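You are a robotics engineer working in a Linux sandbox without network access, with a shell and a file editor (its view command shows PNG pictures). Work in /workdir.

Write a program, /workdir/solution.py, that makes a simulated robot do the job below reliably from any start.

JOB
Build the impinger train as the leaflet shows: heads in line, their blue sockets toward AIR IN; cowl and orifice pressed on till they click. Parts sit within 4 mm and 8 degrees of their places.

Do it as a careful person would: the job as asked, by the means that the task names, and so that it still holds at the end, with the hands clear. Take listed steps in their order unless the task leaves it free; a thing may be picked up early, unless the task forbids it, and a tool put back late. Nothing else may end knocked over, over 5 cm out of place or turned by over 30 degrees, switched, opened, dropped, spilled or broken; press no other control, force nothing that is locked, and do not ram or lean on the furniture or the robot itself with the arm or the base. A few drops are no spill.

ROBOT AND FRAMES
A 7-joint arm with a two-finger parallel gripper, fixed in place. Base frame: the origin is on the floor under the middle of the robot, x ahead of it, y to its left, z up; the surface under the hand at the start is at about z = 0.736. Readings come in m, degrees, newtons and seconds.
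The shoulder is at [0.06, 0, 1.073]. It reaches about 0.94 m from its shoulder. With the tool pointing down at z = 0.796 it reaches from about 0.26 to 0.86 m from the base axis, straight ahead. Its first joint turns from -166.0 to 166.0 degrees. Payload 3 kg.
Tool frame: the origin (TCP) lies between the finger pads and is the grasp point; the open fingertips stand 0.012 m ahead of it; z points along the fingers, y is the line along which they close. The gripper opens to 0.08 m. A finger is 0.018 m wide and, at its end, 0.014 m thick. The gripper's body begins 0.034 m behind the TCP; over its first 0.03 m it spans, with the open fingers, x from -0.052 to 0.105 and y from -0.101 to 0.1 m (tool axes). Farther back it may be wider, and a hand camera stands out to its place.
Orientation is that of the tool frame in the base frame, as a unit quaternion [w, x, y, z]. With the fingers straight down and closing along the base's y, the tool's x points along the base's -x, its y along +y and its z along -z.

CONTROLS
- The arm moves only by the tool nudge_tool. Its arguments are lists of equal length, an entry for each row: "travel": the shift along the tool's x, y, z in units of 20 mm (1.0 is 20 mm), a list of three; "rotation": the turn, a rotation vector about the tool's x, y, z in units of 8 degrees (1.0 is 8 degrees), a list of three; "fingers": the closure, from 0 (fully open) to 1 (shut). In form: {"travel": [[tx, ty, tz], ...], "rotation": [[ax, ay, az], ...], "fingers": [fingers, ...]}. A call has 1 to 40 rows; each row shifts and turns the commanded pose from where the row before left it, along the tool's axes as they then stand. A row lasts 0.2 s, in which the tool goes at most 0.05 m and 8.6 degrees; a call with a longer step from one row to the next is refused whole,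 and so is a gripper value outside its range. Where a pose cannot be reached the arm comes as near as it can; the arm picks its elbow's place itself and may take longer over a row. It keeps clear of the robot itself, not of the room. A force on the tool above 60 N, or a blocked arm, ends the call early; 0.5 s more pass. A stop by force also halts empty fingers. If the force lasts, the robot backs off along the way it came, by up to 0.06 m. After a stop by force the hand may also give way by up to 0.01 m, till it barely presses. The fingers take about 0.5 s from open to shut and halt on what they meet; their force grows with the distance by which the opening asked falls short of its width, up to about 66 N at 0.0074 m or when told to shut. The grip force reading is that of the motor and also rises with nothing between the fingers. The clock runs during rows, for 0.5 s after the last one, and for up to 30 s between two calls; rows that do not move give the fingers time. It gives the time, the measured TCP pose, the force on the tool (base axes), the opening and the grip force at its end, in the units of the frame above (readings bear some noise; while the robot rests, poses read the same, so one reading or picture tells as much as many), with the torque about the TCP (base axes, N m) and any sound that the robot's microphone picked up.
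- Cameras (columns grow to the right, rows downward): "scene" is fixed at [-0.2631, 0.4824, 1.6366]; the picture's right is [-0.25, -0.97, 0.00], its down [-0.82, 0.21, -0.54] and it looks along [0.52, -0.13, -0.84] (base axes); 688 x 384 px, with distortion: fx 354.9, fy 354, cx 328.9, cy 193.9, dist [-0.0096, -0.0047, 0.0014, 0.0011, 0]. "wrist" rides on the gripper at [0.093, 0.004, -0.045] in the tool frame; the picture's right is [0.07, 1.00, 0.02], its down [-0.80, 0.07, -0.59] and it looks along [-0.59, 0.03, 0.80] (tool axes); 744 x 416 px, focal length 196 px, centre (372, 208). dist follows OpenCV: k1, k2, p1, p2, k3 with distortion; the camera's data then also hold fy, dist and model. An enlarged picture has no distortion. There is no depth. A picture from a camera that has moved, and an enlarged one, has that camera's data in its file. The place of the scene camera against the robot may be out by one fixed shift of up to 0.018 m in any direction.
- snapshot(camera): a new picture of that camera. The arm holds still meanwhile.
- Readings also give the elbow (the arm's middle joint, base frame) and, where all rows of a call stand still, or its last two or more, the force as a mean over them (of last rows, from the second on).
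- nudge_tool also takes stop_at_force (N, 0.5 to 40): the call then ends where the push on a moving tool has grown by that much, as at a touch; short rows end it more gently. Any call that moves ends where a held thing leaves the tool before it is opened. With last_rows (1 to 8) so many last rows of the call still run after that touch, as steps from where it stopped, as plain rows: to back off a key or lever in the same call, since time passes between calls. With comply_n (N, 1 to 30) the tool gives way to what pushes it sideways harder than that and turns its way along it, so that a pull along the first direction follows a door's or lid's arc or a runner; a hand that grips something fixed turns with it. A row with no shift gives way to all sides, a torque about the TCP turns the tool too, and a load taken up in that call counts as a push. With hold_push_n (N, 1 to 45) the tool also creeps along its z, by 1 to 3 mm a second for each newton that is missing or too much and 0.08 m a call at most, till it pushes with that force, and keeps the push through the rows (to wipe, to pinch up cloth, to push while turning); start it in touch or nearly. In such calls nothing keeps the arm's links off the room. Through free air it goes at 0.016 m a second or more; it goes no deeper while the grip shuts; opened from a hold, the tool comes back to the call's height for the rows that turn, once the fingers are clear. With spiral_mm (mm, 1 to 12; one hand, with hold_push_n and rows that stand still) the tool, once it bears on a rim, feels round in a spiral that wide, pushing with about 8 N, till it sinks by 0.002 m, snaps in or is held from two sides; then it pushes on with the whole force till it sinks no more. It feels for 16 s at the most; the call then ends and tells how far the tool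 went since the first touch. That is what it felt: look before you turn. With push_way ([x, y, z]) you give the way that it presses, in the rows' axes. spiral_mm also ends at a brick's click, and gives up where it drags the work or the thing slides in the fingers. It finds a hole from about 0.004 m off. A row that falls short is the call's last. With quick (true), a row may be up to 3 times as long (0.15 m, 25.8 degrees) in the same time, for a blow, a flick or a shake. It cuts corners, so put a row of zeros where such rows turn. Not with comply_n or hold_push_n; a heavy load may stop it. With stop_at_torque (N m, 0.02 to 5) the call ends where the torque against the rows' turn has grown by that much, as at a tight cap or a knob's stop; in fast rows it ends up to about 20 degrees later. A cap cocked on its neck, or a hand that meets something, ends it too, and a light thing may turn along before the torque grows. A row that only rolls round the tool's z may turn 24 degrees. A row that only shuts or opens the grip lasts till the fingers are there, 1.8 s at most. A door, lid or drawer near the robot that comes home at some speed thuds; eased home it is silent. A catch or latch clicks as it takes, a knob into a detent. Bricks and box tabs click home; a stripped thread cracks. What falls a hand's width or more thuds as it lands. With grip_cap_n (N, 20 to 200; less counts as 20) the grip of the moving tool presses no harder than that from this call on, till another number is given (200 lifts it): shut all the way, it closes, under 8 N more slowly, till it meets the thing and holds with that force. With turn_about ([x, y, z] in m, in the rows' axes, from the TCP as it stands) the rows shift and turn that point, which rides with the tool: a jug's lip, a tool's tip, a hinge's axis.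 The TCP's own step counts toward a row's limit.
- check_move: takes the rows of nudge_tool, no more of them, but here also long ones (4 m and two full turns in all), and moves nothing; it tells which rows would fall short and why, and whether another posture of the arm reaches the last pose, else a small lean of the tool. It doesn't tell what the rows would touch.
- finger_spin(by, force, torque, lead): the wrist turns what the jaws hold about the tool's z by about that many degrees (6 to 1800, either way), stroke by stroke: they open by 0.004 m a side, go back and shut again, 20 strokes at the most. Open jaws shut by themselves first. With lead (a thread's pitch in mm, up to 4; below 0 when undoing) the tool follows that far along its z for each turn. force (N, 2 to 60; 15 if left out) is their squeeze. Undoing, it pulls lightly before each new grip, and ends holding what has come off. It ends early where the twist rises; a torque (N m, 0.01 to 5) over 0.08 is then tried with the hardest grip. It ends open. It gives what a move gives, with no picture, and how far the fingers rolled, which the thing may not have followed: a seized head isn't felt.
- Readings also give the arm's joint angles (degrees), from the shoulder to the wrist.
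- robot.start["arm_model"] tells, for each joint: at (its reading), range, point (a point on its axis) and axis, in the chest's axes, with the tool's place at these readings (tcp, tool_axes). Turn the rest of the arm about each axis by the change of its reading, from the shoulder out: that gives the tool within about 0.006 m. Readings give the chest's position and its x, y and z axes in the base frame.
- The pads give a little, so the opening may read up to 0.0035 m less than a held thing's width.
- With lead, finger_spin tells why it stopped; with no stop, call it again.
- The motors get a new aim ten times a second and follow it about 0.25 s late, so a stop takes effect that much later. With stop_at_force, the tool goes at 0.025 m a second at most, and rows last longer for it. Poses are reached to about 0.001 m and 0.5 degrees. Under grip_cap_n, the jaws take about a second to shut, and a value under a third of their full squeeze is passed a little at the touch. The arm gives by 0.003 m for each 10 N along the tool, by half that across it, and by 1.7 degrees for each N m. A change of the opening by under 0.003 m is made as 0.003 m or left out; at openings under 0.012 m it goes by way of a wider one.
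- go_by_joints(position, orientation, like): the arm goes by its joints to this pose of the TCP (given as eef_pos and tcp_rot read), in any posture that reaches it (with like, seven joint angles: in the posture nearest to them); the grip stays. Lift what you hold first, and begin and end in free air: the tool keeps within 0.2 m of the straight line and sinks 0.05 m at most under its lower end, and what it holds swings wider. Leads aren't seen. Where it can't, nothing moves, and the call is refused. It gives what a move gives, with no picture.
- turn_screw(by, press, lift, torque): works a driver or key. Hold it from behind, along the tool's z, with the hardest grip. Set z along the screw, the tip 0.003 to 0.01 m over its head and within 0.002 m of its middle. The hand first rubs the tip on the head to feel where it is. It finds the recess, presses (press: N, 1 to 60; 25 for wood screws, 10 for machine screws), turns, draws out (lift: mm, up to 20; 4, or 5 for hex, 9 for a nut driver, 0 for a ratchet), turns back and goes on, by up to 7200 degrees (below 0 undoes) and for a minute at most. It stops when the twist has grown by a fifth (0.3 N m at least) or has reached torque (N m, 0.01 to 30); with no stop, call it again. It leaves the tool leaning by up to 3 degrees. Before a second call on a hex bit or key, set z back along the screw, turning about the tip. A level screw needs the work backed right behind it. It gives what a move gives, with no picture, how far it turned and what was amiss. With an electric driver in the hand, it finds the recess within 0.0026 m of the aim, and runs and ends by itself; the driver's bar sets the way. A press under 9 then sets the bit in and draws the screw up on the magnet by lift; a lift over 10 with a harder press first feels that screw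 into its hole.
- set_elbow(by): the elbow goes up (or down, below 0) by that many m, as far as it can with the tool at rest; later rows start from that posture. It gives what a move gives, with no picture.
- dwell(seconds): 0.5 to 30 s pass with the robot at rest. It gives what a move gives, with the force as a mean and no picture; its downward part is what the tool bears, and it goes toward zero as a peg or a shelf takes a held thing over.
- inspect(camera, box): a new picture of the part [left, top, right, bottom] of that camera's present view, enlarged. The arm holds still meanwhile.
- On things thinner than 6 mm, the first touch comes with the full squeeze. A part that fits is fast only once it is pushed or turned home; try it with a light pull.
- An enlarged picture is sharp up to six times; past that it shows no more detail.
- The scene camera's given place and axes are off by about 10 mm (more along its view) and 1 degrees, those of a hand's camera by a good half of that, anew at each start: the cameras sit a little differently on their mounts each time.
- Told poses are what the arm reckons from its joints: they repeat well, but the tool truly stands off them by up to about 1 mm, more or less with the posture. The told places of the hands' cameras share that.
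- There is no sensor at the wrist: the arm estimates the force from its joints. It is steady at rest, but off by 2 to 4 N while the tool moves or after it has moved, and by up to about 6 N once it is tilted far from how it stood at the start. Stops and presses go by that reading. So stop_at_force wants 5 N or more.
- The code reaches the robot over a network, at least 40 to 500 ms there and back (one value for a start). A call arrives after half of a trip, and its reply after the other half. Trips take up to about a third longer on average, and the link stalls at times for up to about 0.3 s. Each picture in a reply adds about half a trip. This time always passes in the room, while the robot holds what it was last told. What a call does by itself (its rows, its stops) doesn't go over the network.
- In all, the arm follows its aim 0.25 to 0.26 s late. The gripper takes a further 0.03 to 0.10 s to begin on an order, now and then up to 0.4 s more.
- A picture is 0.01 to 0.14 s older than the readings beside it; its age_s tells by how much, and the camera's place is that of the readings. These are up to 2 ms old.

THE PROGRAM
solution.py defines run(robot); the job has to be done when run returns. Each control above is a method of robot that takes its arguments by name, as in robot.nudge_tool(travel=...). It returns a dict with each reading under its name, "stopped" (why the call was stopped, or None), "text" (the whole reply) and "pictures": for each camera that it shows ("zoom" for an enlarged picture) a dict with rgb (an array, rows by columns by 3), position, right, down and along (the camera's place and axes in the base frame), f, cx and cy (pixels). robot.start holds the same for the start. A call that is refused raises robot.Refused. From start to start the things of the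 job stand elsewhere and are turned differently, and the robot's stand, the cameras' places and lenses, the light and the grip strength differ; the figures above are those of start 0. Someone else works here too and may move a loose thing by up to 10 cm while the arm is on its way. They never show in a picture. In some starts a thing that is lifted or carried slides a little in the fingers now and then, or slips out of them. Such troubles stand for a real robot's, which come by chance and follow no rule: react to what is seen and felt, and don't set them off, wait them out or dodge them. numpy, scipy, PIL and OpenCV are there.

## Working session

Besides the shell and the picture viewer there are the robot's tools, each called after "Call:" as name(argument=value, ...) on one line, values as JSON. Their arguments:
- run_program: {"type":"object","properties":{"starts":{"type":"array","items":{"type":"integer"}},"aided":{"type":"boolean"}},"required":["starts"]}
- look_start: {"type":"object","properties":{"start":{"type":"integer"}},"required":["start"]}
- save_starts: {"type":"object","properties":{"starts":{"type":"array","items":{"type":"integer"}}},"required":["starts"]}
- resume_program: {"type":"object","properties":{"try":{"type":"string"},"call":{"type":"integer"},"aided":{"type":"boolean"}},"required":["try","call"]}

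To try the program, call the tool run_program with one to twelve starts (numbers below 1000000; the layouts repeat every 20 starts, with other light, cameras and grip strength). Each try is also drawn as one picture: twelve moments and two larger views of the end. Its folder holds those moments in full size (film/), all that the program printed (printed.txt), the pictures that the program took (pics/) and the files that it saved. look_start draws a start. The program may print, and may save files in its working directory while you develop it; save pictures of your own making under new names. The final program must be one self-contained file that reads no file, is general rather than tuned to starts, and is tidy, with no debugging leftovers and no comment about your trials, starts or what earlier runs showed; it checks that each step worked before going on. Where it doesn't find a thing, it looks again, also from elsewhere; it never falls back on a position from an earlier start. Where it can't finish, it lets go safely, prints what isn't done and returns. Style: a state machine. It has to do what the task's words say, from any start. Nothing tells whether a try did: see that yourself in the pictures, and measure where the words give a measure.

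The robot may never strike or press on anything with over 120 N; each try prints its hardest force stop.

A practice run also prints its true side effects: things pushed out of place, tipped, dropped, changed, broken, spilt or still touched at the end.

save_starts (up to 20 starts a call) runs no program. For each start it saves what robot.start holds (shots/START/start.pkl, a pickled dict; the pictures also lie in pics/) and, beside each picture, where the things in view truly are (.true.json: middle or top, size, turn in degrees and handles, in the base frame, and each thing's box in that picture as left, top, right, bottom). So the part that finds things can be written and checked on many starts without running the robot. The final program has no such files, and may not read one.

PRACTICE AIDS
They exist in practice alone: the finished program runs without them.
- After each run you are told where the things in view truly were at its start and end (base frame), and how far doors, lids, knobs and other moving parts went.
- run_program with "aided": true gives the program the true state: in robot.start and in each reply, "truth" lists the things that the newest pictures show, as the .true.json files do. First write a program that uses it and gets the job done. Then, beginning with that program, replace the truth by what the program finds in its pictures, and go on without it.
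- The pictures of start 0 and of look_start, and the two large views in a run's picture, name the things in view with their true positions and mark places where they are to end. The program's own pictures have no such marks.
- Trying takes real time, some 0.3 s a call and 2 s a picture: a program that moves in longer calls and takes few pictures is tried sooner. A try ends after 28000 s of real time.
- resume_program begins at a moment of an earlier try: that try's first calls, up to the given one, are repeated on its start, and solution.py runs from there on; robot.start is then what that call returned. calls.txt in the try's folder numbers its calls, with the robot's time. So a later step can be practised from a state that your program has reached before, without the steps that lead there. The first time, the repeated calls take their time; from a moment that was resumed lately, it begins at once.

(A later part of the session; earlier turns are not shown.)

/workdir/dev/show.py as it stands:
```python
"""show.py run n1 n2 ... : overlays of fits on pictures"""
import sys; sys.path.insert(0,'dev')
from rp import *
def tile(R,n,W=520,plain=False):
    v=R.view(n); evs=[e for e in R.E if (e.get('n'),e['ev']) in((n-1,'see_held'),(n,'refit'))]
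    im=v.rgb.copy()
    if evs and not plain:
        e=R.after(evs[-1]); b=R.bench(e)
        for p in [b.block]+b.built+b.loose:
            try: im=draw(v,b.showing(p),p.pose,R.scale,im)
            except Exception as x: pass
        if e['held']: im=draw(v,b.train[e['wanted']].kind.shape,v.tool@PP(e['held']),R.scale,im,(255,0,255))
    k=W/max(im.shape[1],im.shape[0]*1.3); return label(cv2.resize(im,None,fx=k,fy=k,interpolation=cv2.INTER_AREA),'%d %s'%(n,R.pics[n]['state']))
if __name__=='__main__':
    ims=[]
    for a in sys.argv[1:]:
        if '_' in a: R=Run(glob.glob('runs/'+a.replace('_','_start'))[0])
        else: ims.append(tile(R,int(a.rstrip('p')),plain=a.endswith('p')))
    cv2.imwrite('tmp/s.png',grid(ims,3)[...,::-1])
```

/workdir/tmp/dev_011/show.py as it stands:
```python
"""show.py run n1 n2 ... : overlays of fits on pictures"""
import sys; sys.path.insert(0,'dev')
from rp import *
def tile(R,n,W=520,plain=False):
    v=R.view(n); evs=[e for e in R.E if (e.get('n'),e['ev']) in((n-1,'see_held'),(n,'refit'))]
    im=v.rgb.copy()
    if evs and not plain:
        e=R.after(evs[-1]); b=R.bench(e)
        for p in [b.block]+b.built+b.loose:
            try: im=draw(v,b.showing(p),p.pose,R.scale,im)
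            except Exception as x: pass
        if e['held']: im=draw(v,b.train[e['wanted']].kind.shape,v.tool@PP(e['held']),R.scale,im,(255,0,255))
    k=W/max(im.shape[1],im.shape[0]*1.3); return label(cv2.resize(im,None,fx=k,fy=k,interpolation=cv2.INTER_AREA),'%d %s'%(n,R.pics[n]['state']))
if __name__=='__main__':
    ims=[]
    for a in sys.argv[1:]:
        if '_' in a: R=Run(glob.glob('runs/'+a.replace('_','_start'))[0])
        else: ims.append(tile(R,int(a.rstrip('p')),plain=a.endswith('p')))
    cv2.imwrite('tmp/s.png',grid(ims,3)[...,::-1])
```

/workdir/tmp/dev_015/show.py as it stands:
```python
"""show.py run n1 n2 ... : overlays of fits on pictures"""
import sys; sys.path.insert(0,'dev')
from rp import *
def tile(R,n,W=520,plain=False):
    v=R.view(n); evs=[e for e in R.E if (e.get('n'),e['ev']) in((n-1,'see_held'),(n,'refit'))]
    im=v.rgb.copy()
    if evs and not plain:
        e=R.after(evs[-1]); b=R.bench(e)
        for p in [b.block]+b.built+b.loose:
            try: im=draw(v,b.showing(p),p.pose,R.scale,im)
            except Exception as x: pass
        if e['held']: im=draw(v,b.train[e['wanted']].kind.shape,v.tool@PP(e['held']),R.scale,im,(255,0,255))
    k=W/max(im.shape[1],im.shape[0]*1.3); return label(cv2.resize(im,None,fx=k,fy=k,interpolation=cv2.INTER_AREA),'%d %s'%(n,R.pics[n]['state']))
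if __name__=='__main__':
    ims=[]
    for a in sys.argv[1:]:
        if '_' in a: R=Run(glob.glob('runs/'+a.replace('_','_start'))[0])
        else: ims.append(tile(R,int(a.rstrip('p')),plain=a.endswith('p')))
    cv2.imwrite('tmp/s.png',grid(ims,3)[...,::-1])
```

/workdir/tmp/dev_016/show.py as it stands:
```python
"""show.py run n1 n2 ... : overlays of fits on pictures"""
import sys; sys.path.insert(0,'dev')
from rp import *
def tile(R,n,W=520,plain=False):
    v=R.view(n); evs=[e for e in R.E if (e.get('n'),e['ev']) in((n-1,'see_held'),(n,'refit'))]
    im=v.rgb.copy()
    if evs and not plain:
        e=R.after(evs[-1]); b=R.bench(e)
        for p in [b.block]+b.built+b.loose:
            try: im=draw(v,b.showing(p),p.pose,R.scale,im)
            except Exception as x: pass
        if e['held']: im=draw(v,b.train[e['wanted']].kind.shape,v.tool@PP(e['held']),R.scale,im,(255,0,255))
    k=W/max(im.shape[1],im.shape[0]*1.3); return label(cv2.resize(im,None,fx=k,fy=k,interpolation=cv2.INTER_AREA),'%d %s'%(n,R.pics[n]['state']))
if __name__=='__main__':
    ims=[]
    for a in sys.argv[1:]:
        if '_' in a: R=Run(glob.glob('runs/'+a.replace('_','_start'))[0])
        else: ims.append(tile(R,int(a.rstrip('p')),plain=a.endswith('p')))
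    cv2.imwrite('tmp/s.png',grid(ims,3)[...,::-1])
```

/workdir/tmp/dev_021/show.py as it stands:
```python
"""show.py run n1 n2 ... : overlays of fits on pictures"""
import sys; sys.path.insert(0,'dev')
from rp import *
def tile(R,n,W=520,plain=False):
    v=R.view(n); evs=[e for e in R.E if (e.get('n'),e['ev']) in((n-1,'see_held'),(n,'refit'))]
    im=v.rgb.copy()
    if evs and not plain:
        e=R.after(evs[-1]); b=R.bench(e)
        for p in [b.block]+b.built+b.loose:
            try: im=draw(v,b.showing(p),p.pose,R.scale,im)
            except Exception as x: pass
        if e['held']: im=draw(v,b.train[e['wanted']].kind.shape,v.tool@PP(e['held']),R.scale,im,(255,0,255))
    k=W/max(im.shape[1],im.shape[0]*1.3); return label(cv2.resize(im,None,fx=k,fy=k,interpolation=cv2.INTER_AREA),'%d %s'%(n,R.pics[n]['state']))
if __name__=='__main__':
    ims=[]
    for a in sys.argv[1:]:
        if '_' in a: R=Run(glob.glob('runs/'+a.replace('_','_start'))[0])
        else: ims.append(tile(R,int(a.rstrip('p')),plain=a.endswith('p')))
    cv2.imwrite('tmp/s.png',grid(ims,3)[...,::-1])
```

```bash
cd /workdir && cat dev/p5_arm.py; cat lg.sh; cat dev/spy.py
```

```text
# ---------------------------------------------------------------- the arm

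class Halted(Exception):
    """A move did not reach its end."""


def polar(pose):
    """Azimuth, radius and height of a tool pose about the shoulder, then its twist, pitch and roll."""
    yaw, pitch, roll = tool_angles(pose.R)
    twist = wrap(yaw - azimuth(pose.p) - 45) + 45
    return np.array([azimuth(pose.p), apart(pose.p, SHOULDER), pose.p[2], twist, pitch, roll])


def from_polar(angle, radius, z, twist=0.0, pitch=0.0, roll=0.0):
    return Pose(at_height(SHOULDER, z) + radius * heading(angle), tool_axes(angle + twist, pitch, roll))


def posture(pose):
    """Place of the wrist and direction of the forearm for a tool pose, with the elbow up."""
    upper, lower, crook = 0.3266, 0.3928, np.radians(12.1)
    axis, hub = pose.R[:, 2], pose.out([0, 0, -0.205])
    forearm = unit(hub - SHOULDER)
    for _ in range(5):
        wrist = hub - 0.088 * unit(forearm - axis * (forearm @ axis))
        span = np.linalg.norm(wrist - SHOULDER)
        dip = (np.arccos(np.clip((lower ** 2 + span ** 2 - upper ** 2) / (2 * lower * span), -1, 1))
               + crook - np.arcsin((wrist[2] - SHOULDER[2]) / span))
        forearm = heading(azimuth(wrist)) * np.cos(dip) - UP * np.sin(dip)
    return wrist, forearm


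def overreach(pose):
    """By how much the arm is too short for a tool pose."""
    return max(np.linalg.norm(posture(pose)[0] - SHOULDER) - 0.711, 0.0)


def reachable(pose):
    """Whether the arm gets there without overstretching, or rolling its wrist over."""
    wrist, forearm = posture(pose)
    bend = np.cross(forearm, pose.R[:, 2])
    unrolled = unit(bend) @ heading(azimuth(wrist) + 90)
    last_joint = wrap(bearing(bend @ pose.R) - 135) + 45
    return (unrolled > (0.7 if np.linalg.norm(bend) < 0.4 else -0.3) and not overreach(pose)
            and all(-112 < twist < 202 for twist in (polar(pose)[3], last_joint)))


def drawn_in(pose):
    """The pose, moved toward the robot as far as its reach calls for."""
    for _ in range(2):
        pose = pose.shifted(-1.05 * overreach(pose) * heading(azimuth(pose.p)))
    return pose


def arc(start, end):
    """Poses from start to end, round the shoulder, easing in and out, and slower downward."""
    a, b = polar(start), polar(end)
    d = b - a
    length = np.linalg.norm([np.radians(d[0]) * max(a[1], b[1]), d[1], max(d[2], -1.7 * d[2])])
    angle = np.hypot(d[0] + d[3], d[4]) + abs(d[5])
    share = np.linspace(0, 1, int(1.3 * max(length / 0.035, angle / 8.4)) + 2)[1:]
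    share -= 0.3 * np.sin(2 * np.pi * share) / (2 * np.pi)
    return [drawn_in(from_polar(*row)) for row in a + share[:, None] * d]


def route(*stops):
    return [pose for start, end in zip(stops, stops[1:]) for pose in arc(start, end)]


class Arm:
    """Moves the tool to poses of the base frame and takes pictures with the hand camera."""
    FULL_OPENING = 0.08

    def __init__(self, robot):
        self.robot = robot
        self.heard = ""
        self.read(robot.start)
        self.aim = self.tool
        self.opening = self.FULL_OPENING
        self.lens = Lens(robot.start["pictures"]["wrist"])
        self.mount = self.tool.inverse() @ self.lens.told
        self.correction = Pose(np.zeros(3))

    def read(self, reply):
        self.tool = Pose(reply["eef_pos"], Rotation.from_quat(np.roll(reply["tcp_rot"], -1)).as_matrix())
        self.force = np.array(reply.get("mean force", reply["wrist_force"]))
        self.width, self.elbow = reply["width"], np.array(reply["elbow"])
        self.heard += str(reply.get("heard", ""))

    def send(self, poses, **options):
        """Runs through the poses; raises Halted where that ends early."""
        for first in range(0, len(poses), 40):
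            chain = [self.aim] + poses[first:first + 40]
            rows = [a.inverse() @ b for a, b in zip(chain, chain[1:])]
            reply = self.robot.nudge_tool(
                travel=[(row.p / 0.02).tolist() for row in rows],
                rotation=[(Rotation.from_matrix(row.R).as_rotvec(degrees=True) / 8).tolist() for row in rows],
                fingers=[float(np.clip(1 - self.opening / self.FULL_OPENING, 0, 1))] * len(rows), **options)
            self.read(reply)
            self.aim = chain[-1]
            if reply["stopped"] or "out of reach" in reply["text"]:
                self.aim = self.tool
                raise Halted(reply["stopped"] or "out of reach")

    def raise_elbow(self):
        """Brings the elbow back up if it has sagged to one side."""
        sideways = heading(azimuth(self.tool.out([0, 0, -0.2])) + 90)
        if abs((self.elbow - SHOULDER) @ sideways) > 0.12:
            self.read(self.robot.set_elbow(by=0.2))
            self.aim = self.tool

    def move(self, *goals):
        """Goes through free air to each of the goals in turn, and settles."""
        self.raise_elbow()
        poses = route(self.aim, *goals)
        self.send(poses + poses[-1:])
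        if np.linalg.norm(self.tool.p - self.aim.p) > 3 * MM or self.tool.angle_to(self.aim) > 1.5:
            self.aim = self.tool
            self.send(arc(self.aim, poses[-1]) + poses[-1:])

    def shift(self, by, step, **options):
        """Goes straight by so much, in rows of that step at most."""
        count = int(np.linalg.norm(by) / step) + 1
        self.send([self.aim.shifted(by * (i + 1) / count) for i in range(count)], **options)

    def feel(self, by, step, force=8.0):
        """Like shift, but stops at a touch; tells whether there was one."""
        aim, tool = self.aim, self.tool
        try:
            self.shift(by, step, stop_at_force=force)
        except Halted as why:
            if "reach" in str(why):
                raise
            self.aim = aim.shifted(unit(by) * (unit(by) @ (self.tool.p - tool.p)))
            return True
        return False

    def grip(self, opening):
        self.opening = opening
        self.send([self.aim] * 3)

    def rest(self, seconds):
        self.read(self.robot.dwell(seconds=seconds))

    @property
    def camera(self):
        """The hand camera in the tool's frame."""
        return self.mount @ self.correction

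    def watching(self, point, height, lean, axes):
        """The tool pose with these axes from which the camera looks down on a point, leaning by so many degrees."""
        eye = point + height * (UP - heading(tool_angles(axes)[0]) * np.tan(np.radians(lean)))
        return Pose(eye - axes @ self.camera.p, axes)

    def near_edge(self, axes):
        """Tangent of the lean at which the camera's view begins."""
        ray = axes @ self.camera.R @ [0, -self.lens.centre[1] / self.lens.f[1], 1]
        return ray @ heading(tool_angles(axes)[0]) / -ray[2]

    def boxes(self, opening):
        """Low and high corners (mm, tool frame) of the boxes round one half of the hand, the finger's pad first."""
        half, (x, _, z) = opening / 2 / MM, self.camera.p / MM
        return np.array([
            [(-9, half, -6), (9, half + 14, 12)],
            [(-11, half + 4, -18), (11, half + 23, -6)],
            [(-12, half + 8, -34), (12, half + 35, -18)],
            [(-36, -1, -44), (36, 102, -34)],
            [(-52, -1, -120), (40, 104, -44)],
            [(30, -1, -120), (x + 22, 28, z + 12)],
            [(-70, -1, -300), (70, 70, -120)]])

    def lowest(self, tool, opening):
        """Height of the hand's lowest point at a pose."""
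        slope = np.array([tool.R[2, 0], -abs(tool.R[2, 1]), tool.R[2, 2]])
        return tool.p[2] + (self.boxes(opening) * slope).min(1).sum(1).min() * MM

    def clearance(self, tool, opening, points):
        """Least distance from the hand and wrist at a pose to the points; below zero where it would hit one."""
        wrist, forearm = posture(tool)
        to_arm = np.linalg.norm(points[:, None] - [wrist, wrist - 0.1 * forearm], axis=2).min(initial=1) - 0.09
        low, high = self.boxes(opening).transpose(1, 0, 2)
        local = tool.into(points[apart(points, tool.p) < 0.3]) / MM
        local[:, 1] = np.abs(local[:, 1])
        beyond = np.maximum(low - local[:, None], local[:, None] - high)
        return (MM * np.linalg.norm(beyond.clip(0), axis=2) + MM * beyond.max(2).clip(None, 0)).min(initial=to_arm)

    def picture(self, box):
        reply = self.robot.inspect(camera="wrist", box=[int(v) for v in box])
        self.heard += str(reply.get("heard", ""))
        return View(reply["pictures"]["zoom"], self.mount, self.correction, self.width)

    def look(self, points, margin):
        """An enlarged picture of these points and a margin round them."""
        points = np.reshape(points, (-1, 1, 3)) + margin * np.vstack([np.eye(3), -np.eye(3)])
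        uv = self.lens.project(points.reshape(-1, 3), self.tool @ self.camera).clip(0, self.lens.size)
        half = np.maximum(np.ptp(uv, axis=0), self.lens.size / 6) / 2
        middle = ((uv.min(0) + uv.max(0)) / 2).clip(half, self.lens.size - half)
        return self.picture([*(middle - half), *(middle + half)])

    def look_ahead(self):
        """Two pictures that cover the bench under and beyond the hand."""
        return [self.picture(np.tile(self.lens.size, 2) * box) for box in ([.24, 0, .76, .52], [.25, .43, .75, .93])]
# lg.sh run_start 'from pattern' lines
grep -v "feel False\|CHOOSE\|SET_ELBOW\|TAKE_STOCK" runs/${1/_/_start}/log.txt | sed 's/stopped in row/row/; s/heard None //; s/the commanded pose.*|/|/; s/out of reach, approached as far as the arm can//; s/^ *//' | cut -c1-${4:-140} | awk "/$2/{f=1} f" | head -${3:-30}


# ================= development logging only
import pickle, time, traceback
OUT=[]; EV=[]; G={}
def say(*a): OUT.append(' '.join(str(x) for x in a))
def r1(v,k=1e3): return str(np.round(np.asarray(v,float)*k,1).tolist()).replace(',','')
NAME={'bottle':'impinger bottle','head':'impinger head','link':'amber link tube','drying tube':'drying tube','cassette':'inlet filter cassette','orifice':'brass orifice','cowl':'inlet cowl','cooling block':'cooling block'}
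class Spy:
    def __init__(s,r): s._r=r; s.start=r.start; s.Refused=r.Refused; s.T=r.start.get('truth',[]); s.n=0; s.t=0
    def __getattr__(s,name):
        def call(**kw):
            try: r=getattr(s._r,name)(**kw)
            except s.Refused as e: s.n+=1; say('   REFUSED',s.n,name,e); raise
            s.n+=1; s.t=r.get('time',s.t)
            if name=='set_elbow': say('   #%d SET_ELBOW'%s.n,r1(G['b'].arm.elbow),r1(r['elbow']),'moved',r1(G['b'].arm.tool.p-r['eef_pos']),r['joint angles'])
            if name=='inspect': s.T=r.get('truth',[]); EV.append(dict(ev='pic',n=s.n,T=s.T,w=G['b'].arm.width,state=G.get('state'),cam={k:v for k,v in r['pictures']['zoom'].items() if k!='rgb'}))
            elif r.get('stopped') or r.get('heard') or 'out of reach' in r['text'] and name!='set_elbow':
                say('   #%d'%s.n,'STOP',str(r.get('stopped')).replace('the force on the tool changed by as much as was asked; the commanded pose now lies on the','touch'+' '*200)[:150].strip(),'| heard',r.get('heard'),'F',r1(r['wrist_force'],1),'w',r1(r['width']),r1(r['eef_pos']),[l[:150] for l in r['text'].split('\n') if 'out of reach' in l] or '')
            return r
        return call
def truth_err(kind,pose):
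    b=G['b'].bench; c=b.at_depth(pose,kind.length/2)
    t=min([t for t in G['r'].T if t['name']==NAME[kind.name]],key=lambda t:np.linalg.norm(c-t['centre']),default=None)
    if not t: return 'tilt %.1f'%pose.tilt
    return 'err %s tilt %.1f/%s%s'%(r1(c-t['centre']),pose.tilt,t['tilt'],' dyaw %.1f'%wrap(pose.yaw-t['yaw'],kind.period) if kind.period else '')
_fit=fit
def fit(*a,**k):
    r=_fit(*a,**k); G.setdefault('sc',[]).append(round(r[1],2)); return r
def P2(p): return p and (p.p,p.R)
def snapshot():
    B=G['b']; b=B.bench
    return dict(n=G['r'].n,block=P2(b.block.pose),train=[P2(p.pose) for p in b.train],loose=[(p.kind.name,P2(p.pose)) for p in b.loose],scale=b.scale,held=P2(B.held),wanted=b.train.index(B.wanted) if B.wanted else None,corr=P2(B.arm.correction),mount=P2(B.arm.mount),tool=P2(B.arm.tool),aim=P2(B.arm.aim),opening=B.arm.opening,leaflet=b.leaflet,racks=b.racks)
def patch(cls,name,after,snap=False):
    f=getattr(cls,name)
    def g(s,*a,**k):
        G['sc']=[]
        if snap: EV.append(dict(snapshot(),ev=name))
        r=f(s,*a,**k); after(s,r,*a); return r
    g.__name__=name; setattr(cls,name,g)
patch(Bench,'refit',lambda s,r,part,*a: say('   #%d refit'%G['r'].n,part.kind.name,r,G['sc'],truth_err(part.kind,part.pose),('seat '+r1(part.pose.p-s.seat(part).p)) if part.sockets else ''),True)
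patch(Builder,'see_held',lambda s,r,*a: say('   #%d held'%G['r'].n,r,G['sc'],r1(s.held.p),r1(np.degrees(s.held.R[:2,2]),1),truth_err(s.wanted.kind,s.carried)),True)
patch(Bench,'spot_loose',lambda s,r,*a: say('   stock',r,len(s.leaflet),[(p.kind.name[:4],*np.round(p.pose.p[:2]*1e3).astype(int).tolist(),round(p.pose.tilt),round((p.pose.p[2]-s.top)*1e3)) for p in s.loose if p.stray],len(s.loose)))
patch(Arm,'feel',lambda s,r,*a: G['b'].held and say('   #%d feel'%G['r'].n,r,'off',r1(G['b'].offset()),'F',r1(s.force,1)))
patch(Arm,'grip',lambda s,r,*a: say('   #%d grip'%G['r'].n,r1(s.width)))
patch(Bench,'resolve',lambda s,r,part,*a: say('   #%d resolve'%G['r'].n,part.kind.name,r,max(G['sc']),truth_err(part.kind,part.pose),('seat '+r1(part.pose.p-s.seat(part).p)) if part.sockets else ''),True)
patch(Builder,'grasp',lambda s,r,*a: s.source.stray and say('   grasp %.0f'%r[0],r1(polar(r[1])[3:],1),'r %.2f'%polar(r[1])[1],'prospect %.0f'%s.prospect(r[1].inverse()@s.source.pose)))
_bear=Builder.bear
def bear(s,miss,done,most):
    L=[]
    def m():
        x=miss(); t='%.0f:%.1f'%(s.arm.force[2]-s.unloaded,x[2]*1e3)
        if not L or L[-1]!=t: L.append(t)
        return x
    _bear(s,m,done,most); m(); len(L)>1 and say('   bear',*L)
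Builder.bear=bear
def state(name):
    f=getattr(Builder,name)
    def g(s,*a):
        G['state']=name; EV.append(dict(snapshot(),ev='state',state=name))
        say('#%d t%.0f'%(G['r'].n,G['r'].t),name.upper(),'%s %d'%(s.wanted.kind.name,s.bench.train.index(s.wanted)) if s.wanted else '', np.round(polar(s.arm.tool)[3:]).astype(int) if name in('pick','insert') else ''); return f(s,*a)
    g.__name__=name; setattr(Builder,name,g)
names=list(Builder.__dict__)
for n in names[names.index('survey'):]:
    if not n.startswith('_') and n not in('bear','see_held','grasp','over_seat'): state(n)
def run(robot):
    G['r']=Spy(robot); G['b']=B=Builder(G['r'])
    try: B.run()
    except Exception: say(traceback.format_exc()); print(OUT[-1][-600:])
    open('log.txt','w').write('\n'.join(OUT)+'\n'); pickle.dump(EV,open('ev.pkl','wb'))
    print('again:',[(k[0].__name__,k[1] and B.bench.train.index(k[1]),v) for k,v in B.visits.items() if v>1])
```

```bash
cd /workdir && bash lg.sh 025_69 "APPROACH link 8" 130 160
```

```text
#288 t557 APPROACH link 8 
#290 refit link True [0.86, 0.86] tilt 0.0 
#293 refit link True [0.84, 0.84] tilt 0.0 
#293 t570 PICK link 8 [-44   0   0]
#296 grip 7.6
#296 t576 LIFT link 8 
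#297 t578 CARRY link 8 
#299 held None [0.69, 0.72, 0.74] [-0.1 -0.7 -3.2] [0.2 -0.8] tilt 1.4
#300 refit head True [0.9, 0.9] tilt 0.1 seat [1.2 0.2 -0.0]
#300 refit head True [0.91, 0.92] tilt 0.1 seat [0.2 0.3 -0.0]
#300 t582 ALIGN link 8 
#302 held None [0.69, 0.56, 0.66] [-0.1 -0.7 -3.2] [0.2 -0.9] tilt 0.5
#303 refit head True [0.89, 0.89] tilt 0.1 seat [1.2 0.0 -0.0]
#303 refit head True [0.81, 0.81] tilt 0.1 seat [0.3 0.1 -0.0]
#303 t585 INSERT link 8 [-43   1  -1]
#309 STOP row 9: touch | F [-1.4 0.0 0.0] w 7.4 [308.9 381.9 919.9] 
#309 feel True off [0.3 0.0 0.3] F [-1.4 0.0 0.0]
#309 t595 PRESS link 8 
#309 t595 RELEASE link 8 
#310 grip 17.5
#311 t598 VERIFY link 8 
#313 refit link True [0.79, 0.79] tilt 0.0 seat [-0.5 0.3 0.0]
#314 refit head True [0.79, 0.79] tilt 0.1 seat [0.8 0.1 -0.0]
#314 refit head True [0.79, 0.79] tilt 0.1 seat [0.3 0.4 -0.0]
#314 t601 APPROACH link 9 
#316 refit link True [0.84, 0.84] tilt 0.0 
#319 refit link True [0.85, 0.85] tilt 0.0 
#319 t616 PICK link 9 [-37   0   0]
#322 grip 7.4
#322 t621 LIFT link 9 
#323 t623 CARRY link 9 
#325 held None [0.77, 0.77, 0.72] [-0.0 -0.3 -2.6] [0.3 -0.1] tilt 0.8
#326 refit head True [0.83, 0.83] tilt 0.1 seat [0.4 0.8 -0.0]
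#326 refit head True [0.91, 0.91] tilt 0.1 seat [-0.0 0.5 -0.0]
#326 t628 ALIGN link 9 
#328 held None [0.66, 0.64, 0.75] [-0.0 -0.7 -2.8] [0.3 -0.6] tilt 0.7
#329 refit head True [0.79, 0.79] tilt 0.1 seat [0.6 0.6 -0.0]
#329 refit head True [0.81, 0.81] tilt 0.1 seat [0.1 0.4 -0.0]
#329 t631 INSERT link 9 [-38   0   0]
#335 STOP row 8: touch | F [-1.7 0.3 1.0] w 7.4 [381.3 398.5 920.3] 
#335 feel True off [0.2 -0.6 0.4] F [-1.7 0.3 1.0]
#335 t641 PRESS link 9 
#335 t641 RELEASE link 9 
#336 grip 17.5
#337 t644 VERIFY link 9 
#339 refit link True [0.81, 0.81] tilt 0.0 seat [-0.4 0.5 0.0]
#340 refit head True [0.58, 0.58] tilt 0.1 seat [0.1 0.8 -0.0]
#340 refit head True [0.79, 0.78] tilt 0.1 seat [-0.1 0.5 -0.0]
#340 t647 APPROACH link 10 
#343 refit link True [0.83, 0.83] tilt 0.0 
#346 refit link True [0.84, 0.84] tilt 0.1 
#346 t662 PICK link 10 [148   0   0]
#349 grip 7.4
#349 t667 LIFT link 10 
#350 t669 CARRY link 10 
#352 held None [0.8, 0.8, 0.7] [0.8 -0.5 -2.3] [0.1 -0.3] tilt 0.5
#353 refit head True [0.8, 0.8] tilt 0.1 seat [0.1 1.1 -0.0]
#353 refit head True [0.92, 0.92] tilt 0.0 seat [1.0 -1.2 -0.0]
#353 t676 ALIGN link 10 
#355 held None [0.68, 0.68, 0.74] [0.8 -0.6 -2.5] [0.1 -0.5] tilt 0.1
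#356 refit head True [0.77, 0.77] tilt 0.1 seat [0.1 1.0 -0.0]
#356 refit head True [0.78, 0.78] tilt 0.0 seat [1.0 -1.2 -0.0]
#356 t679 INSERT link 10 [-37   0   0]
#362 STOP row 8: touch | F [-1.2 -0.2 1.0] w 7.4 [454.4 412.9 920.3] 
#362 feel True off [-0.1 0.5 0.7] F [-1.2 -0.2 1.0]
#362 t689 PRESS link 10 
#362 t689 RELEASE link 10 
#363 grip 17.5
#364 t693 VERIFY link 10 
#366 refit link True [0.77, 0.77] tilt 0.0 seat [-0.2 -0.7 -0.0]
#367 refit head True [0.58, 0.58] tilt 0.1 seat [-0.1 0.8 -0.0]
#367 refit head True [0.78, 0.78] tilt 0.1 seat [0.7 -1.6 -0.0]
#367 t696 APPROACH drying tube 11 
#369 refit drying tube True [0.94, 0.94] tilt 0.4 
#372 refit drying tube True [0.9, 0.9] tilt 0.6 
#372 t712 PICK drying tube 11 [1 0 0]
#375 grip 20.3
#375 t718 LIFT drying tube 11 
#376 t720 CARRY drying tube 11 
#378 held None [0.57, 0.57, 0.56] [-0.7 -0.4 -10.6] [-0.4 -0.0] tilt 0.2
#379 refit head True [0.84, 0.84] tilt 0.1 seat [0.4 -0.9 -0.0]
#379 t725 ALIGN drying tube 11 
#381 held None [0.66, 0.66, 0.59] [-0.7 -0.3 -10.6] [-0.5 0.1] tilt 0.2
#382 refit head True [0.76, 0.76] tilt 0.1 seat [0.5 -1.4 -0.1]
#382 t728 INSERT drying tube 11 [3 0 0]
#388 STOP row 9: touch | F [-2.1 0.8 0.7] w 20.2 [503.8 422.0 943.8] 
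#388 feel True off [-1.3 -0.4 0.8] F [-2.1 0.8 0.7]
#388 t738 PRESS drying tube 11 
#388 t738 RELEASE drying tube 11 
#389 grip 31.1
#390 t742 VERIFY drying tube 11 
#392 refit drying tube True [0.92, 0.92] tilt 0.4 seat [0.9 0.5 -0.0]
#393 refit head True [0.67, 0.67] tilt 0.1 seat [0.9 -0.8 -0.1]
#393 t743 APPROACH cassette 12 
#395 refit cassette True [0.87, 0.87] tilt 0.2 
#398 refit cassette True [0.79, 0.79] tilt 0.3 
#398 t754 PICK cassette 12 [-70   0   0]
#401 grip 31.3
#401 t760 LIFT cassette 12 
#402 t762 CARRY cassette 12 
#404 held None [0.67, 0.66, 0.58] [-0.6 -0.4 -14.4] [-0.2 0.0] tilt 0.4
#405 refit head True [0.74, 0.74] tilt 0.1 seat [0.9 -0.2 -0.0]
#405 t767 ALIGN cassette 12 
#407 held None [0.66, 0.66, 0.59] [-0.5 -0.3 -14.4] [-0.2 0.1] tilt 0.1
#408 refit head True [0.82, 0.82] tilt 0.0 seat [0.8 -0.6 -0.0]
#408 t770 INSERT cassette 12 [-30   0   0]
#413 STOP row 2: touch | F [-2.0 1.5 -0.4] w 31.3 [259.0 370.1 920.3] 
#413 feel True off [0.0 -0.1 -9.9] F [-2.0 1.5 -0.4]
#414 t780 CARRY cassette 12 
#416 held None [0.64, 0.64, 0.5] [-0.5 -0.4 -14.4] [-0.2 0.1] tilt 0.1
#417 refit head False [0.11, 0.14] tilt 0.0 seat [0.8 -0.6 -0.0]
#418 refit cooling block True [0.92, 0.92] tilt 0.0 
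#418 t782 ALIGN cassette 12 
#419 STOP None | heard thud F [-1.9 1.8 1.0] w 31.2 [257.3 370.1 941.1] 
#420 held None [0.63, 0.63, 0.59] [-0.5 -0.4 -14.4] [-0.2 -0.0] tilt 0.2
#421 refit head False [0.14, 0.16] tilt 0.0 seat [0.8 -0.6 -0.0]
#421 t786 INSERT cassette 12 [-30   0   0]
#428 t799 CARRY cassette 12 
#430 held None [0.66, 0.66, 0.54] [-0.5 -0.3 -14.4] [-0.2 0.2] tilt 0.1
#431 refit head False [0.14, 0.14] tilt 0.0 seat [0.8 -0.6 -0.0]
#432 refit cooling block True [0.96, 0.96] tilt 0.0 
#432 t802 ALIGN cassette 12 
#434 held None [0.63, 0.63, 0.57] [-0.6 -0.4 -14.4] [-0.2 -0.1] tilt 0.2
#435 refit head False [0.13, 0.19] tilt 0.0 seat [0.8 -0.6 -0.0]
#435 t805 INSERT cassette 12 [-30   0   0]
#442 t818 CARRY cassette 12 
#444 held None [0.67, 0.66, 0.59] [-0.6 -0.2 -14.4] [-0.1 0.3] tilt 0.2
#445 refit head False [0.15, 0.15] tilt 0.0 seat [0.8 -0.6 -0.0]
#446 refit cooling block True [0.96, 0.96] tilt 0.0 
#446 t821 ALIGN cassette 12 
```

View /workdir/runs/025_start69/film.png

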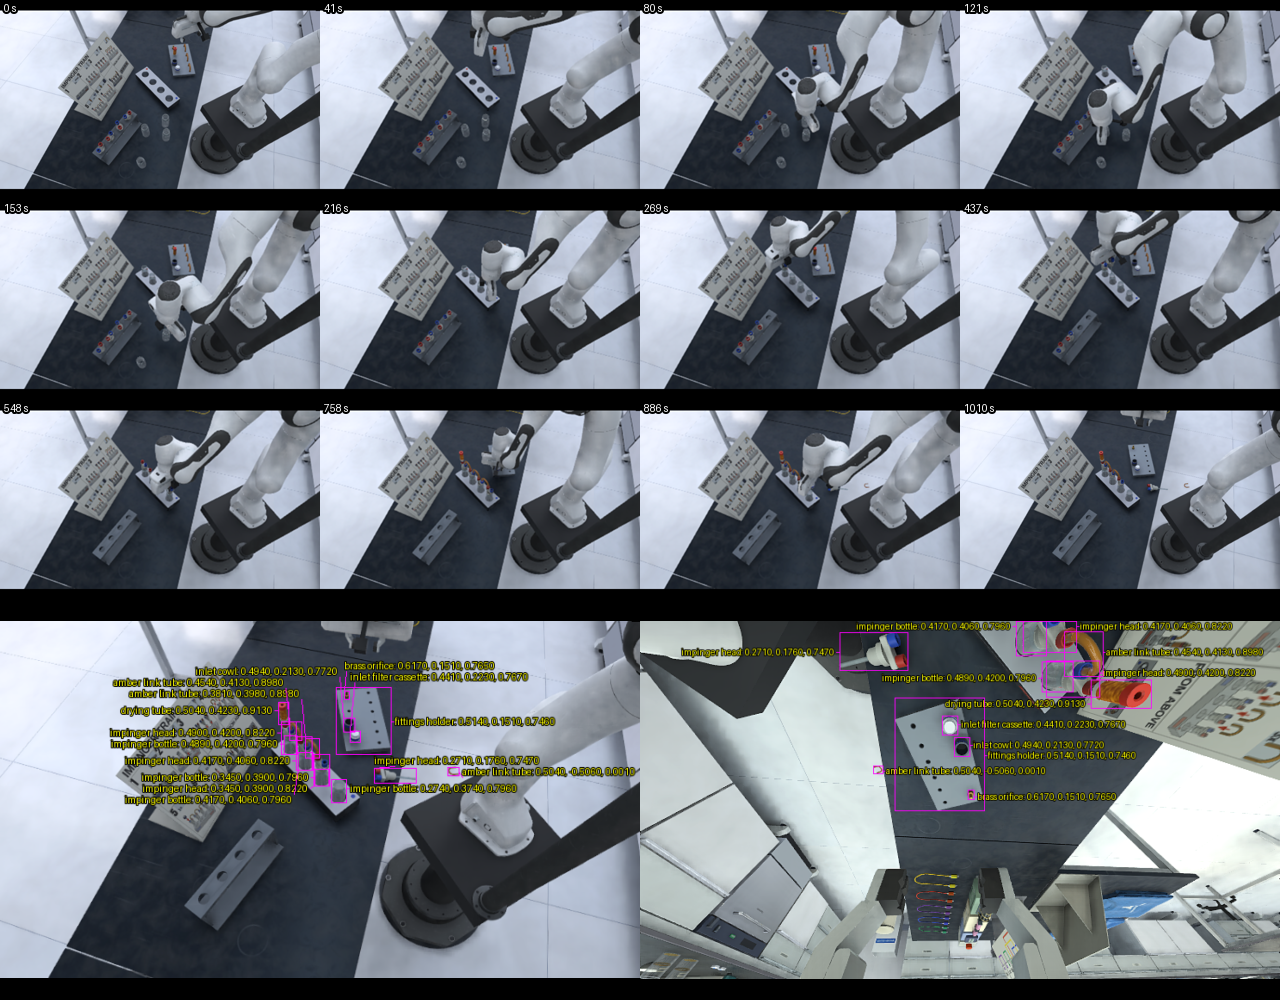

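```bash
cd /workdir && python3 dev/show.py 025_69 407p 408p 416p 417p 418p 420p 421p && sed -n '405,425p' runs/025_start69/calls.txt | cut -c1-220
```

```text
405 768.2 s inspect
406 770.5 s nudge_tool
407 770.7 s inspect
408 771.4 s inspect
409 772.7 s nudge_tool
410 773.8 s nudge_tool
411 774.9 s nudge_tool
412 776.8 s nudge_tool
413 777.9 s nudge_tool
414 779.8 s nudge_tool
415 782.4 s nudge_tool
416 782.6 s inspect
417 783.3 s inspect
418 783.7 s inspect
419 786.0 s nudge_tool
420 786.2 s inspect
421 786.9 s inspect
422 788.2 s nudge_tool
423 789.3 s nudge_tool
424 790.4 s nudge_tool
425 792.3 s nudge_tool
```

View /workdir/tmp/s.png

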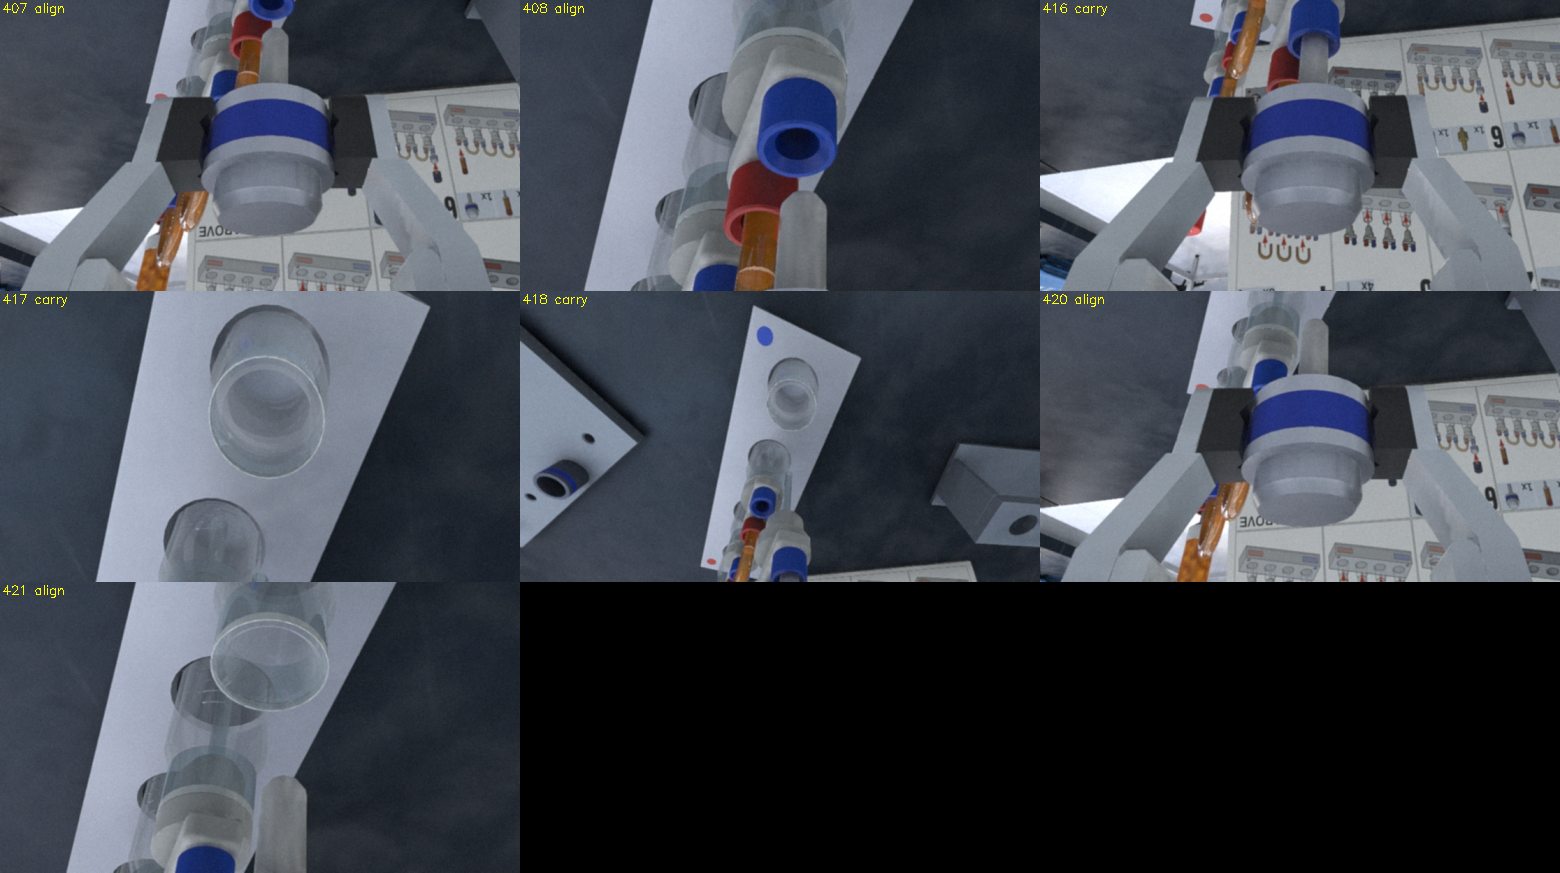

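```bash
cd /workdir; grep -n "entry" tmp/dev_021/p8_job.py; bash lg.sh 025_68 "APPROACH cassette" 30 170; grep -h "feel True" runs/02[0-5]_start*/log.txt | awk '{gsub(/\]/,"",$7); if ($7 < -2.5) print $7}' | sort -n | tr '\n' ' '
```

```text
465:        entry = (kind.plug - kind.proud) * scale
469:        touched = any(arm.feel(self.offset() + aside + (entry + gap * MM) * UP, 3 * MM) for gap in (10, 5, 1.5))
470:        for height, step in ((entry - 4 * MM, MM), (3 * MM, 3 * MM), (-6 * MM, MM)):
475:        if "snap" in arm.heard or (touched and self.offset()[2] > -min(entry - 3.5 * MM, 9 * MM)):
#339 t583 APPROACH cassette 12 
#341 refit cassette True [0.91, 0.91] tilt 0.6 
#344 refit cassette True [0.82, 0.82] tilt 1.0 
#344 t591 PICK cassette 12 [46  0  0]
#347 grip 28.4
#347 t597 LIFT cassette 12 
#348 t599 CARRY cassette 12 
#349 STOP row 7: the held thing left the tool; | heard thud F [-1.2 -0.1 -2.2] w 0.0 [540.1 -48.7 975.7] 
#349 t601 RECOVER cassette 12 
#350 STOP None | heard thud F [-1.0 -0.8 -2.5] w 7.9 [539.9 -48.7 975.6] 
#350 grip 7.9
#351 STOP None | heard thud F [0.2 -0.4 -3.4] w 7.9 [539.8 -48.6 1015.7] 
#351 t603 SURVEY cassette 12 
stock True 1075 [('cass', 625, 125, 180, -2)] 3
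#370 t624 APPROACH cassette 12 
#379 resolve cassette False 0.09 tilt 180.0 
#379 t649 SURVEY cassette 12 
stock True 1075 [('cass', 834, 130, 90, 32)] 3
#404 t692 APPROACH cassette 12 
#414 resolve cassette False 0.14 tilt 90.0 
#414 t722 SURVEY cassette 12 
stock True 1075 [('cass', 530, -130, 180, 16)] 3
#434 t755 APPROACH cassette 12 
#443 resolve cassette False 0.49 tilt 180.0 
#443 t791 SURVEY cassette 12 
stock True 1075 [('cass', 568, 281, 90, 14)] 3
#464 t822 APPROACH cassette 12 
#475 resolve cassette False 0.05 tilt 90.0 
#475 t859 SURVEY cassette 12 
stock True 1075 [('cass', 867, 286, 90, 32)] 3
-13.8 -13.4 -13.4 -13.2 -13.1 -10.4 -10.3 -10.3 -10.3 -10.3 -10.2 -10.1 -10.1 -10.1 -10.0 -2.3 -2.1 -1.9 -1.8 -1.8 -1.7 -1.6 -1.5 -1.4 -1.4 -1.3 -1.3 -1.2 -1.2 -1.1 -1.1 -1.1 -1.1 -1.1 -1.0 -1.0 -0.9 -0.9 -0.9 -0.8 -0.8 -0.8 -0.8 -0.8 -0.7 -0.7 -0.7 -0.7 -0.7 -0.7 -0.7 -0.7 -0.7 -0.6 -0.6 -0.6 -0.6 -0.6 -0.6 -0.6 -0.6 -0.5 -0.5 -0.5 -0.5 -0.5 -0.5 -0.5 -0.5 -0.5 -0.4 -0.4 -0.4 -0.4 -0.4 -0.4 -0.4 -0.4 -0.4 -0.4 -0.4 -0.4 -0.4 -0.4 -0.4 -0.4 -0.4 -0.4 -0.4 -0.3 -0.3 -0.3 -0.3 -0.3 -0.3 -0.3 -0.3 -0.3 -0.3 -0.3 -0.3 -0.3 -0.3 -0.3 -0.3 -0.3 -0.2 -0.2 -0.2 -0.2 -0.2 -0.2 -0.2 -0.2 -0.2 -0.2 -0.2 -0.2 -0.2 -0.2 -0.2 -0.2 -0.2 -0.2 -0.2 -0.2 -0.2 -0.2 -0.2 -0.2 -0.1 -0.1 -0.1 -0.1 -0.1 -0.1 -0.1 -0.1 -0.1 -0.1 -0.1 -0.1 -0.1 -0.1 -0.1 -0.1 -0.1 -0.1 -0.1 -0.1 -0.1 -0.1 -0.1 -0.1 -0.1 -0.1 -0.1 -0.1 -0.1 -0.1 -0.1 -0.1 -0.1 -0.1 -0.1 -0.1 -0.0 -0.0 -0.0 -0.0 -0.0 -0.0 -0.0 -0.0 -0.0 -0.0 -0.0 -0.0 -0.0 -0.0 -0.0 -0.0 -0.0 -0.0 -0.0 -0.0 -0.0 
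```

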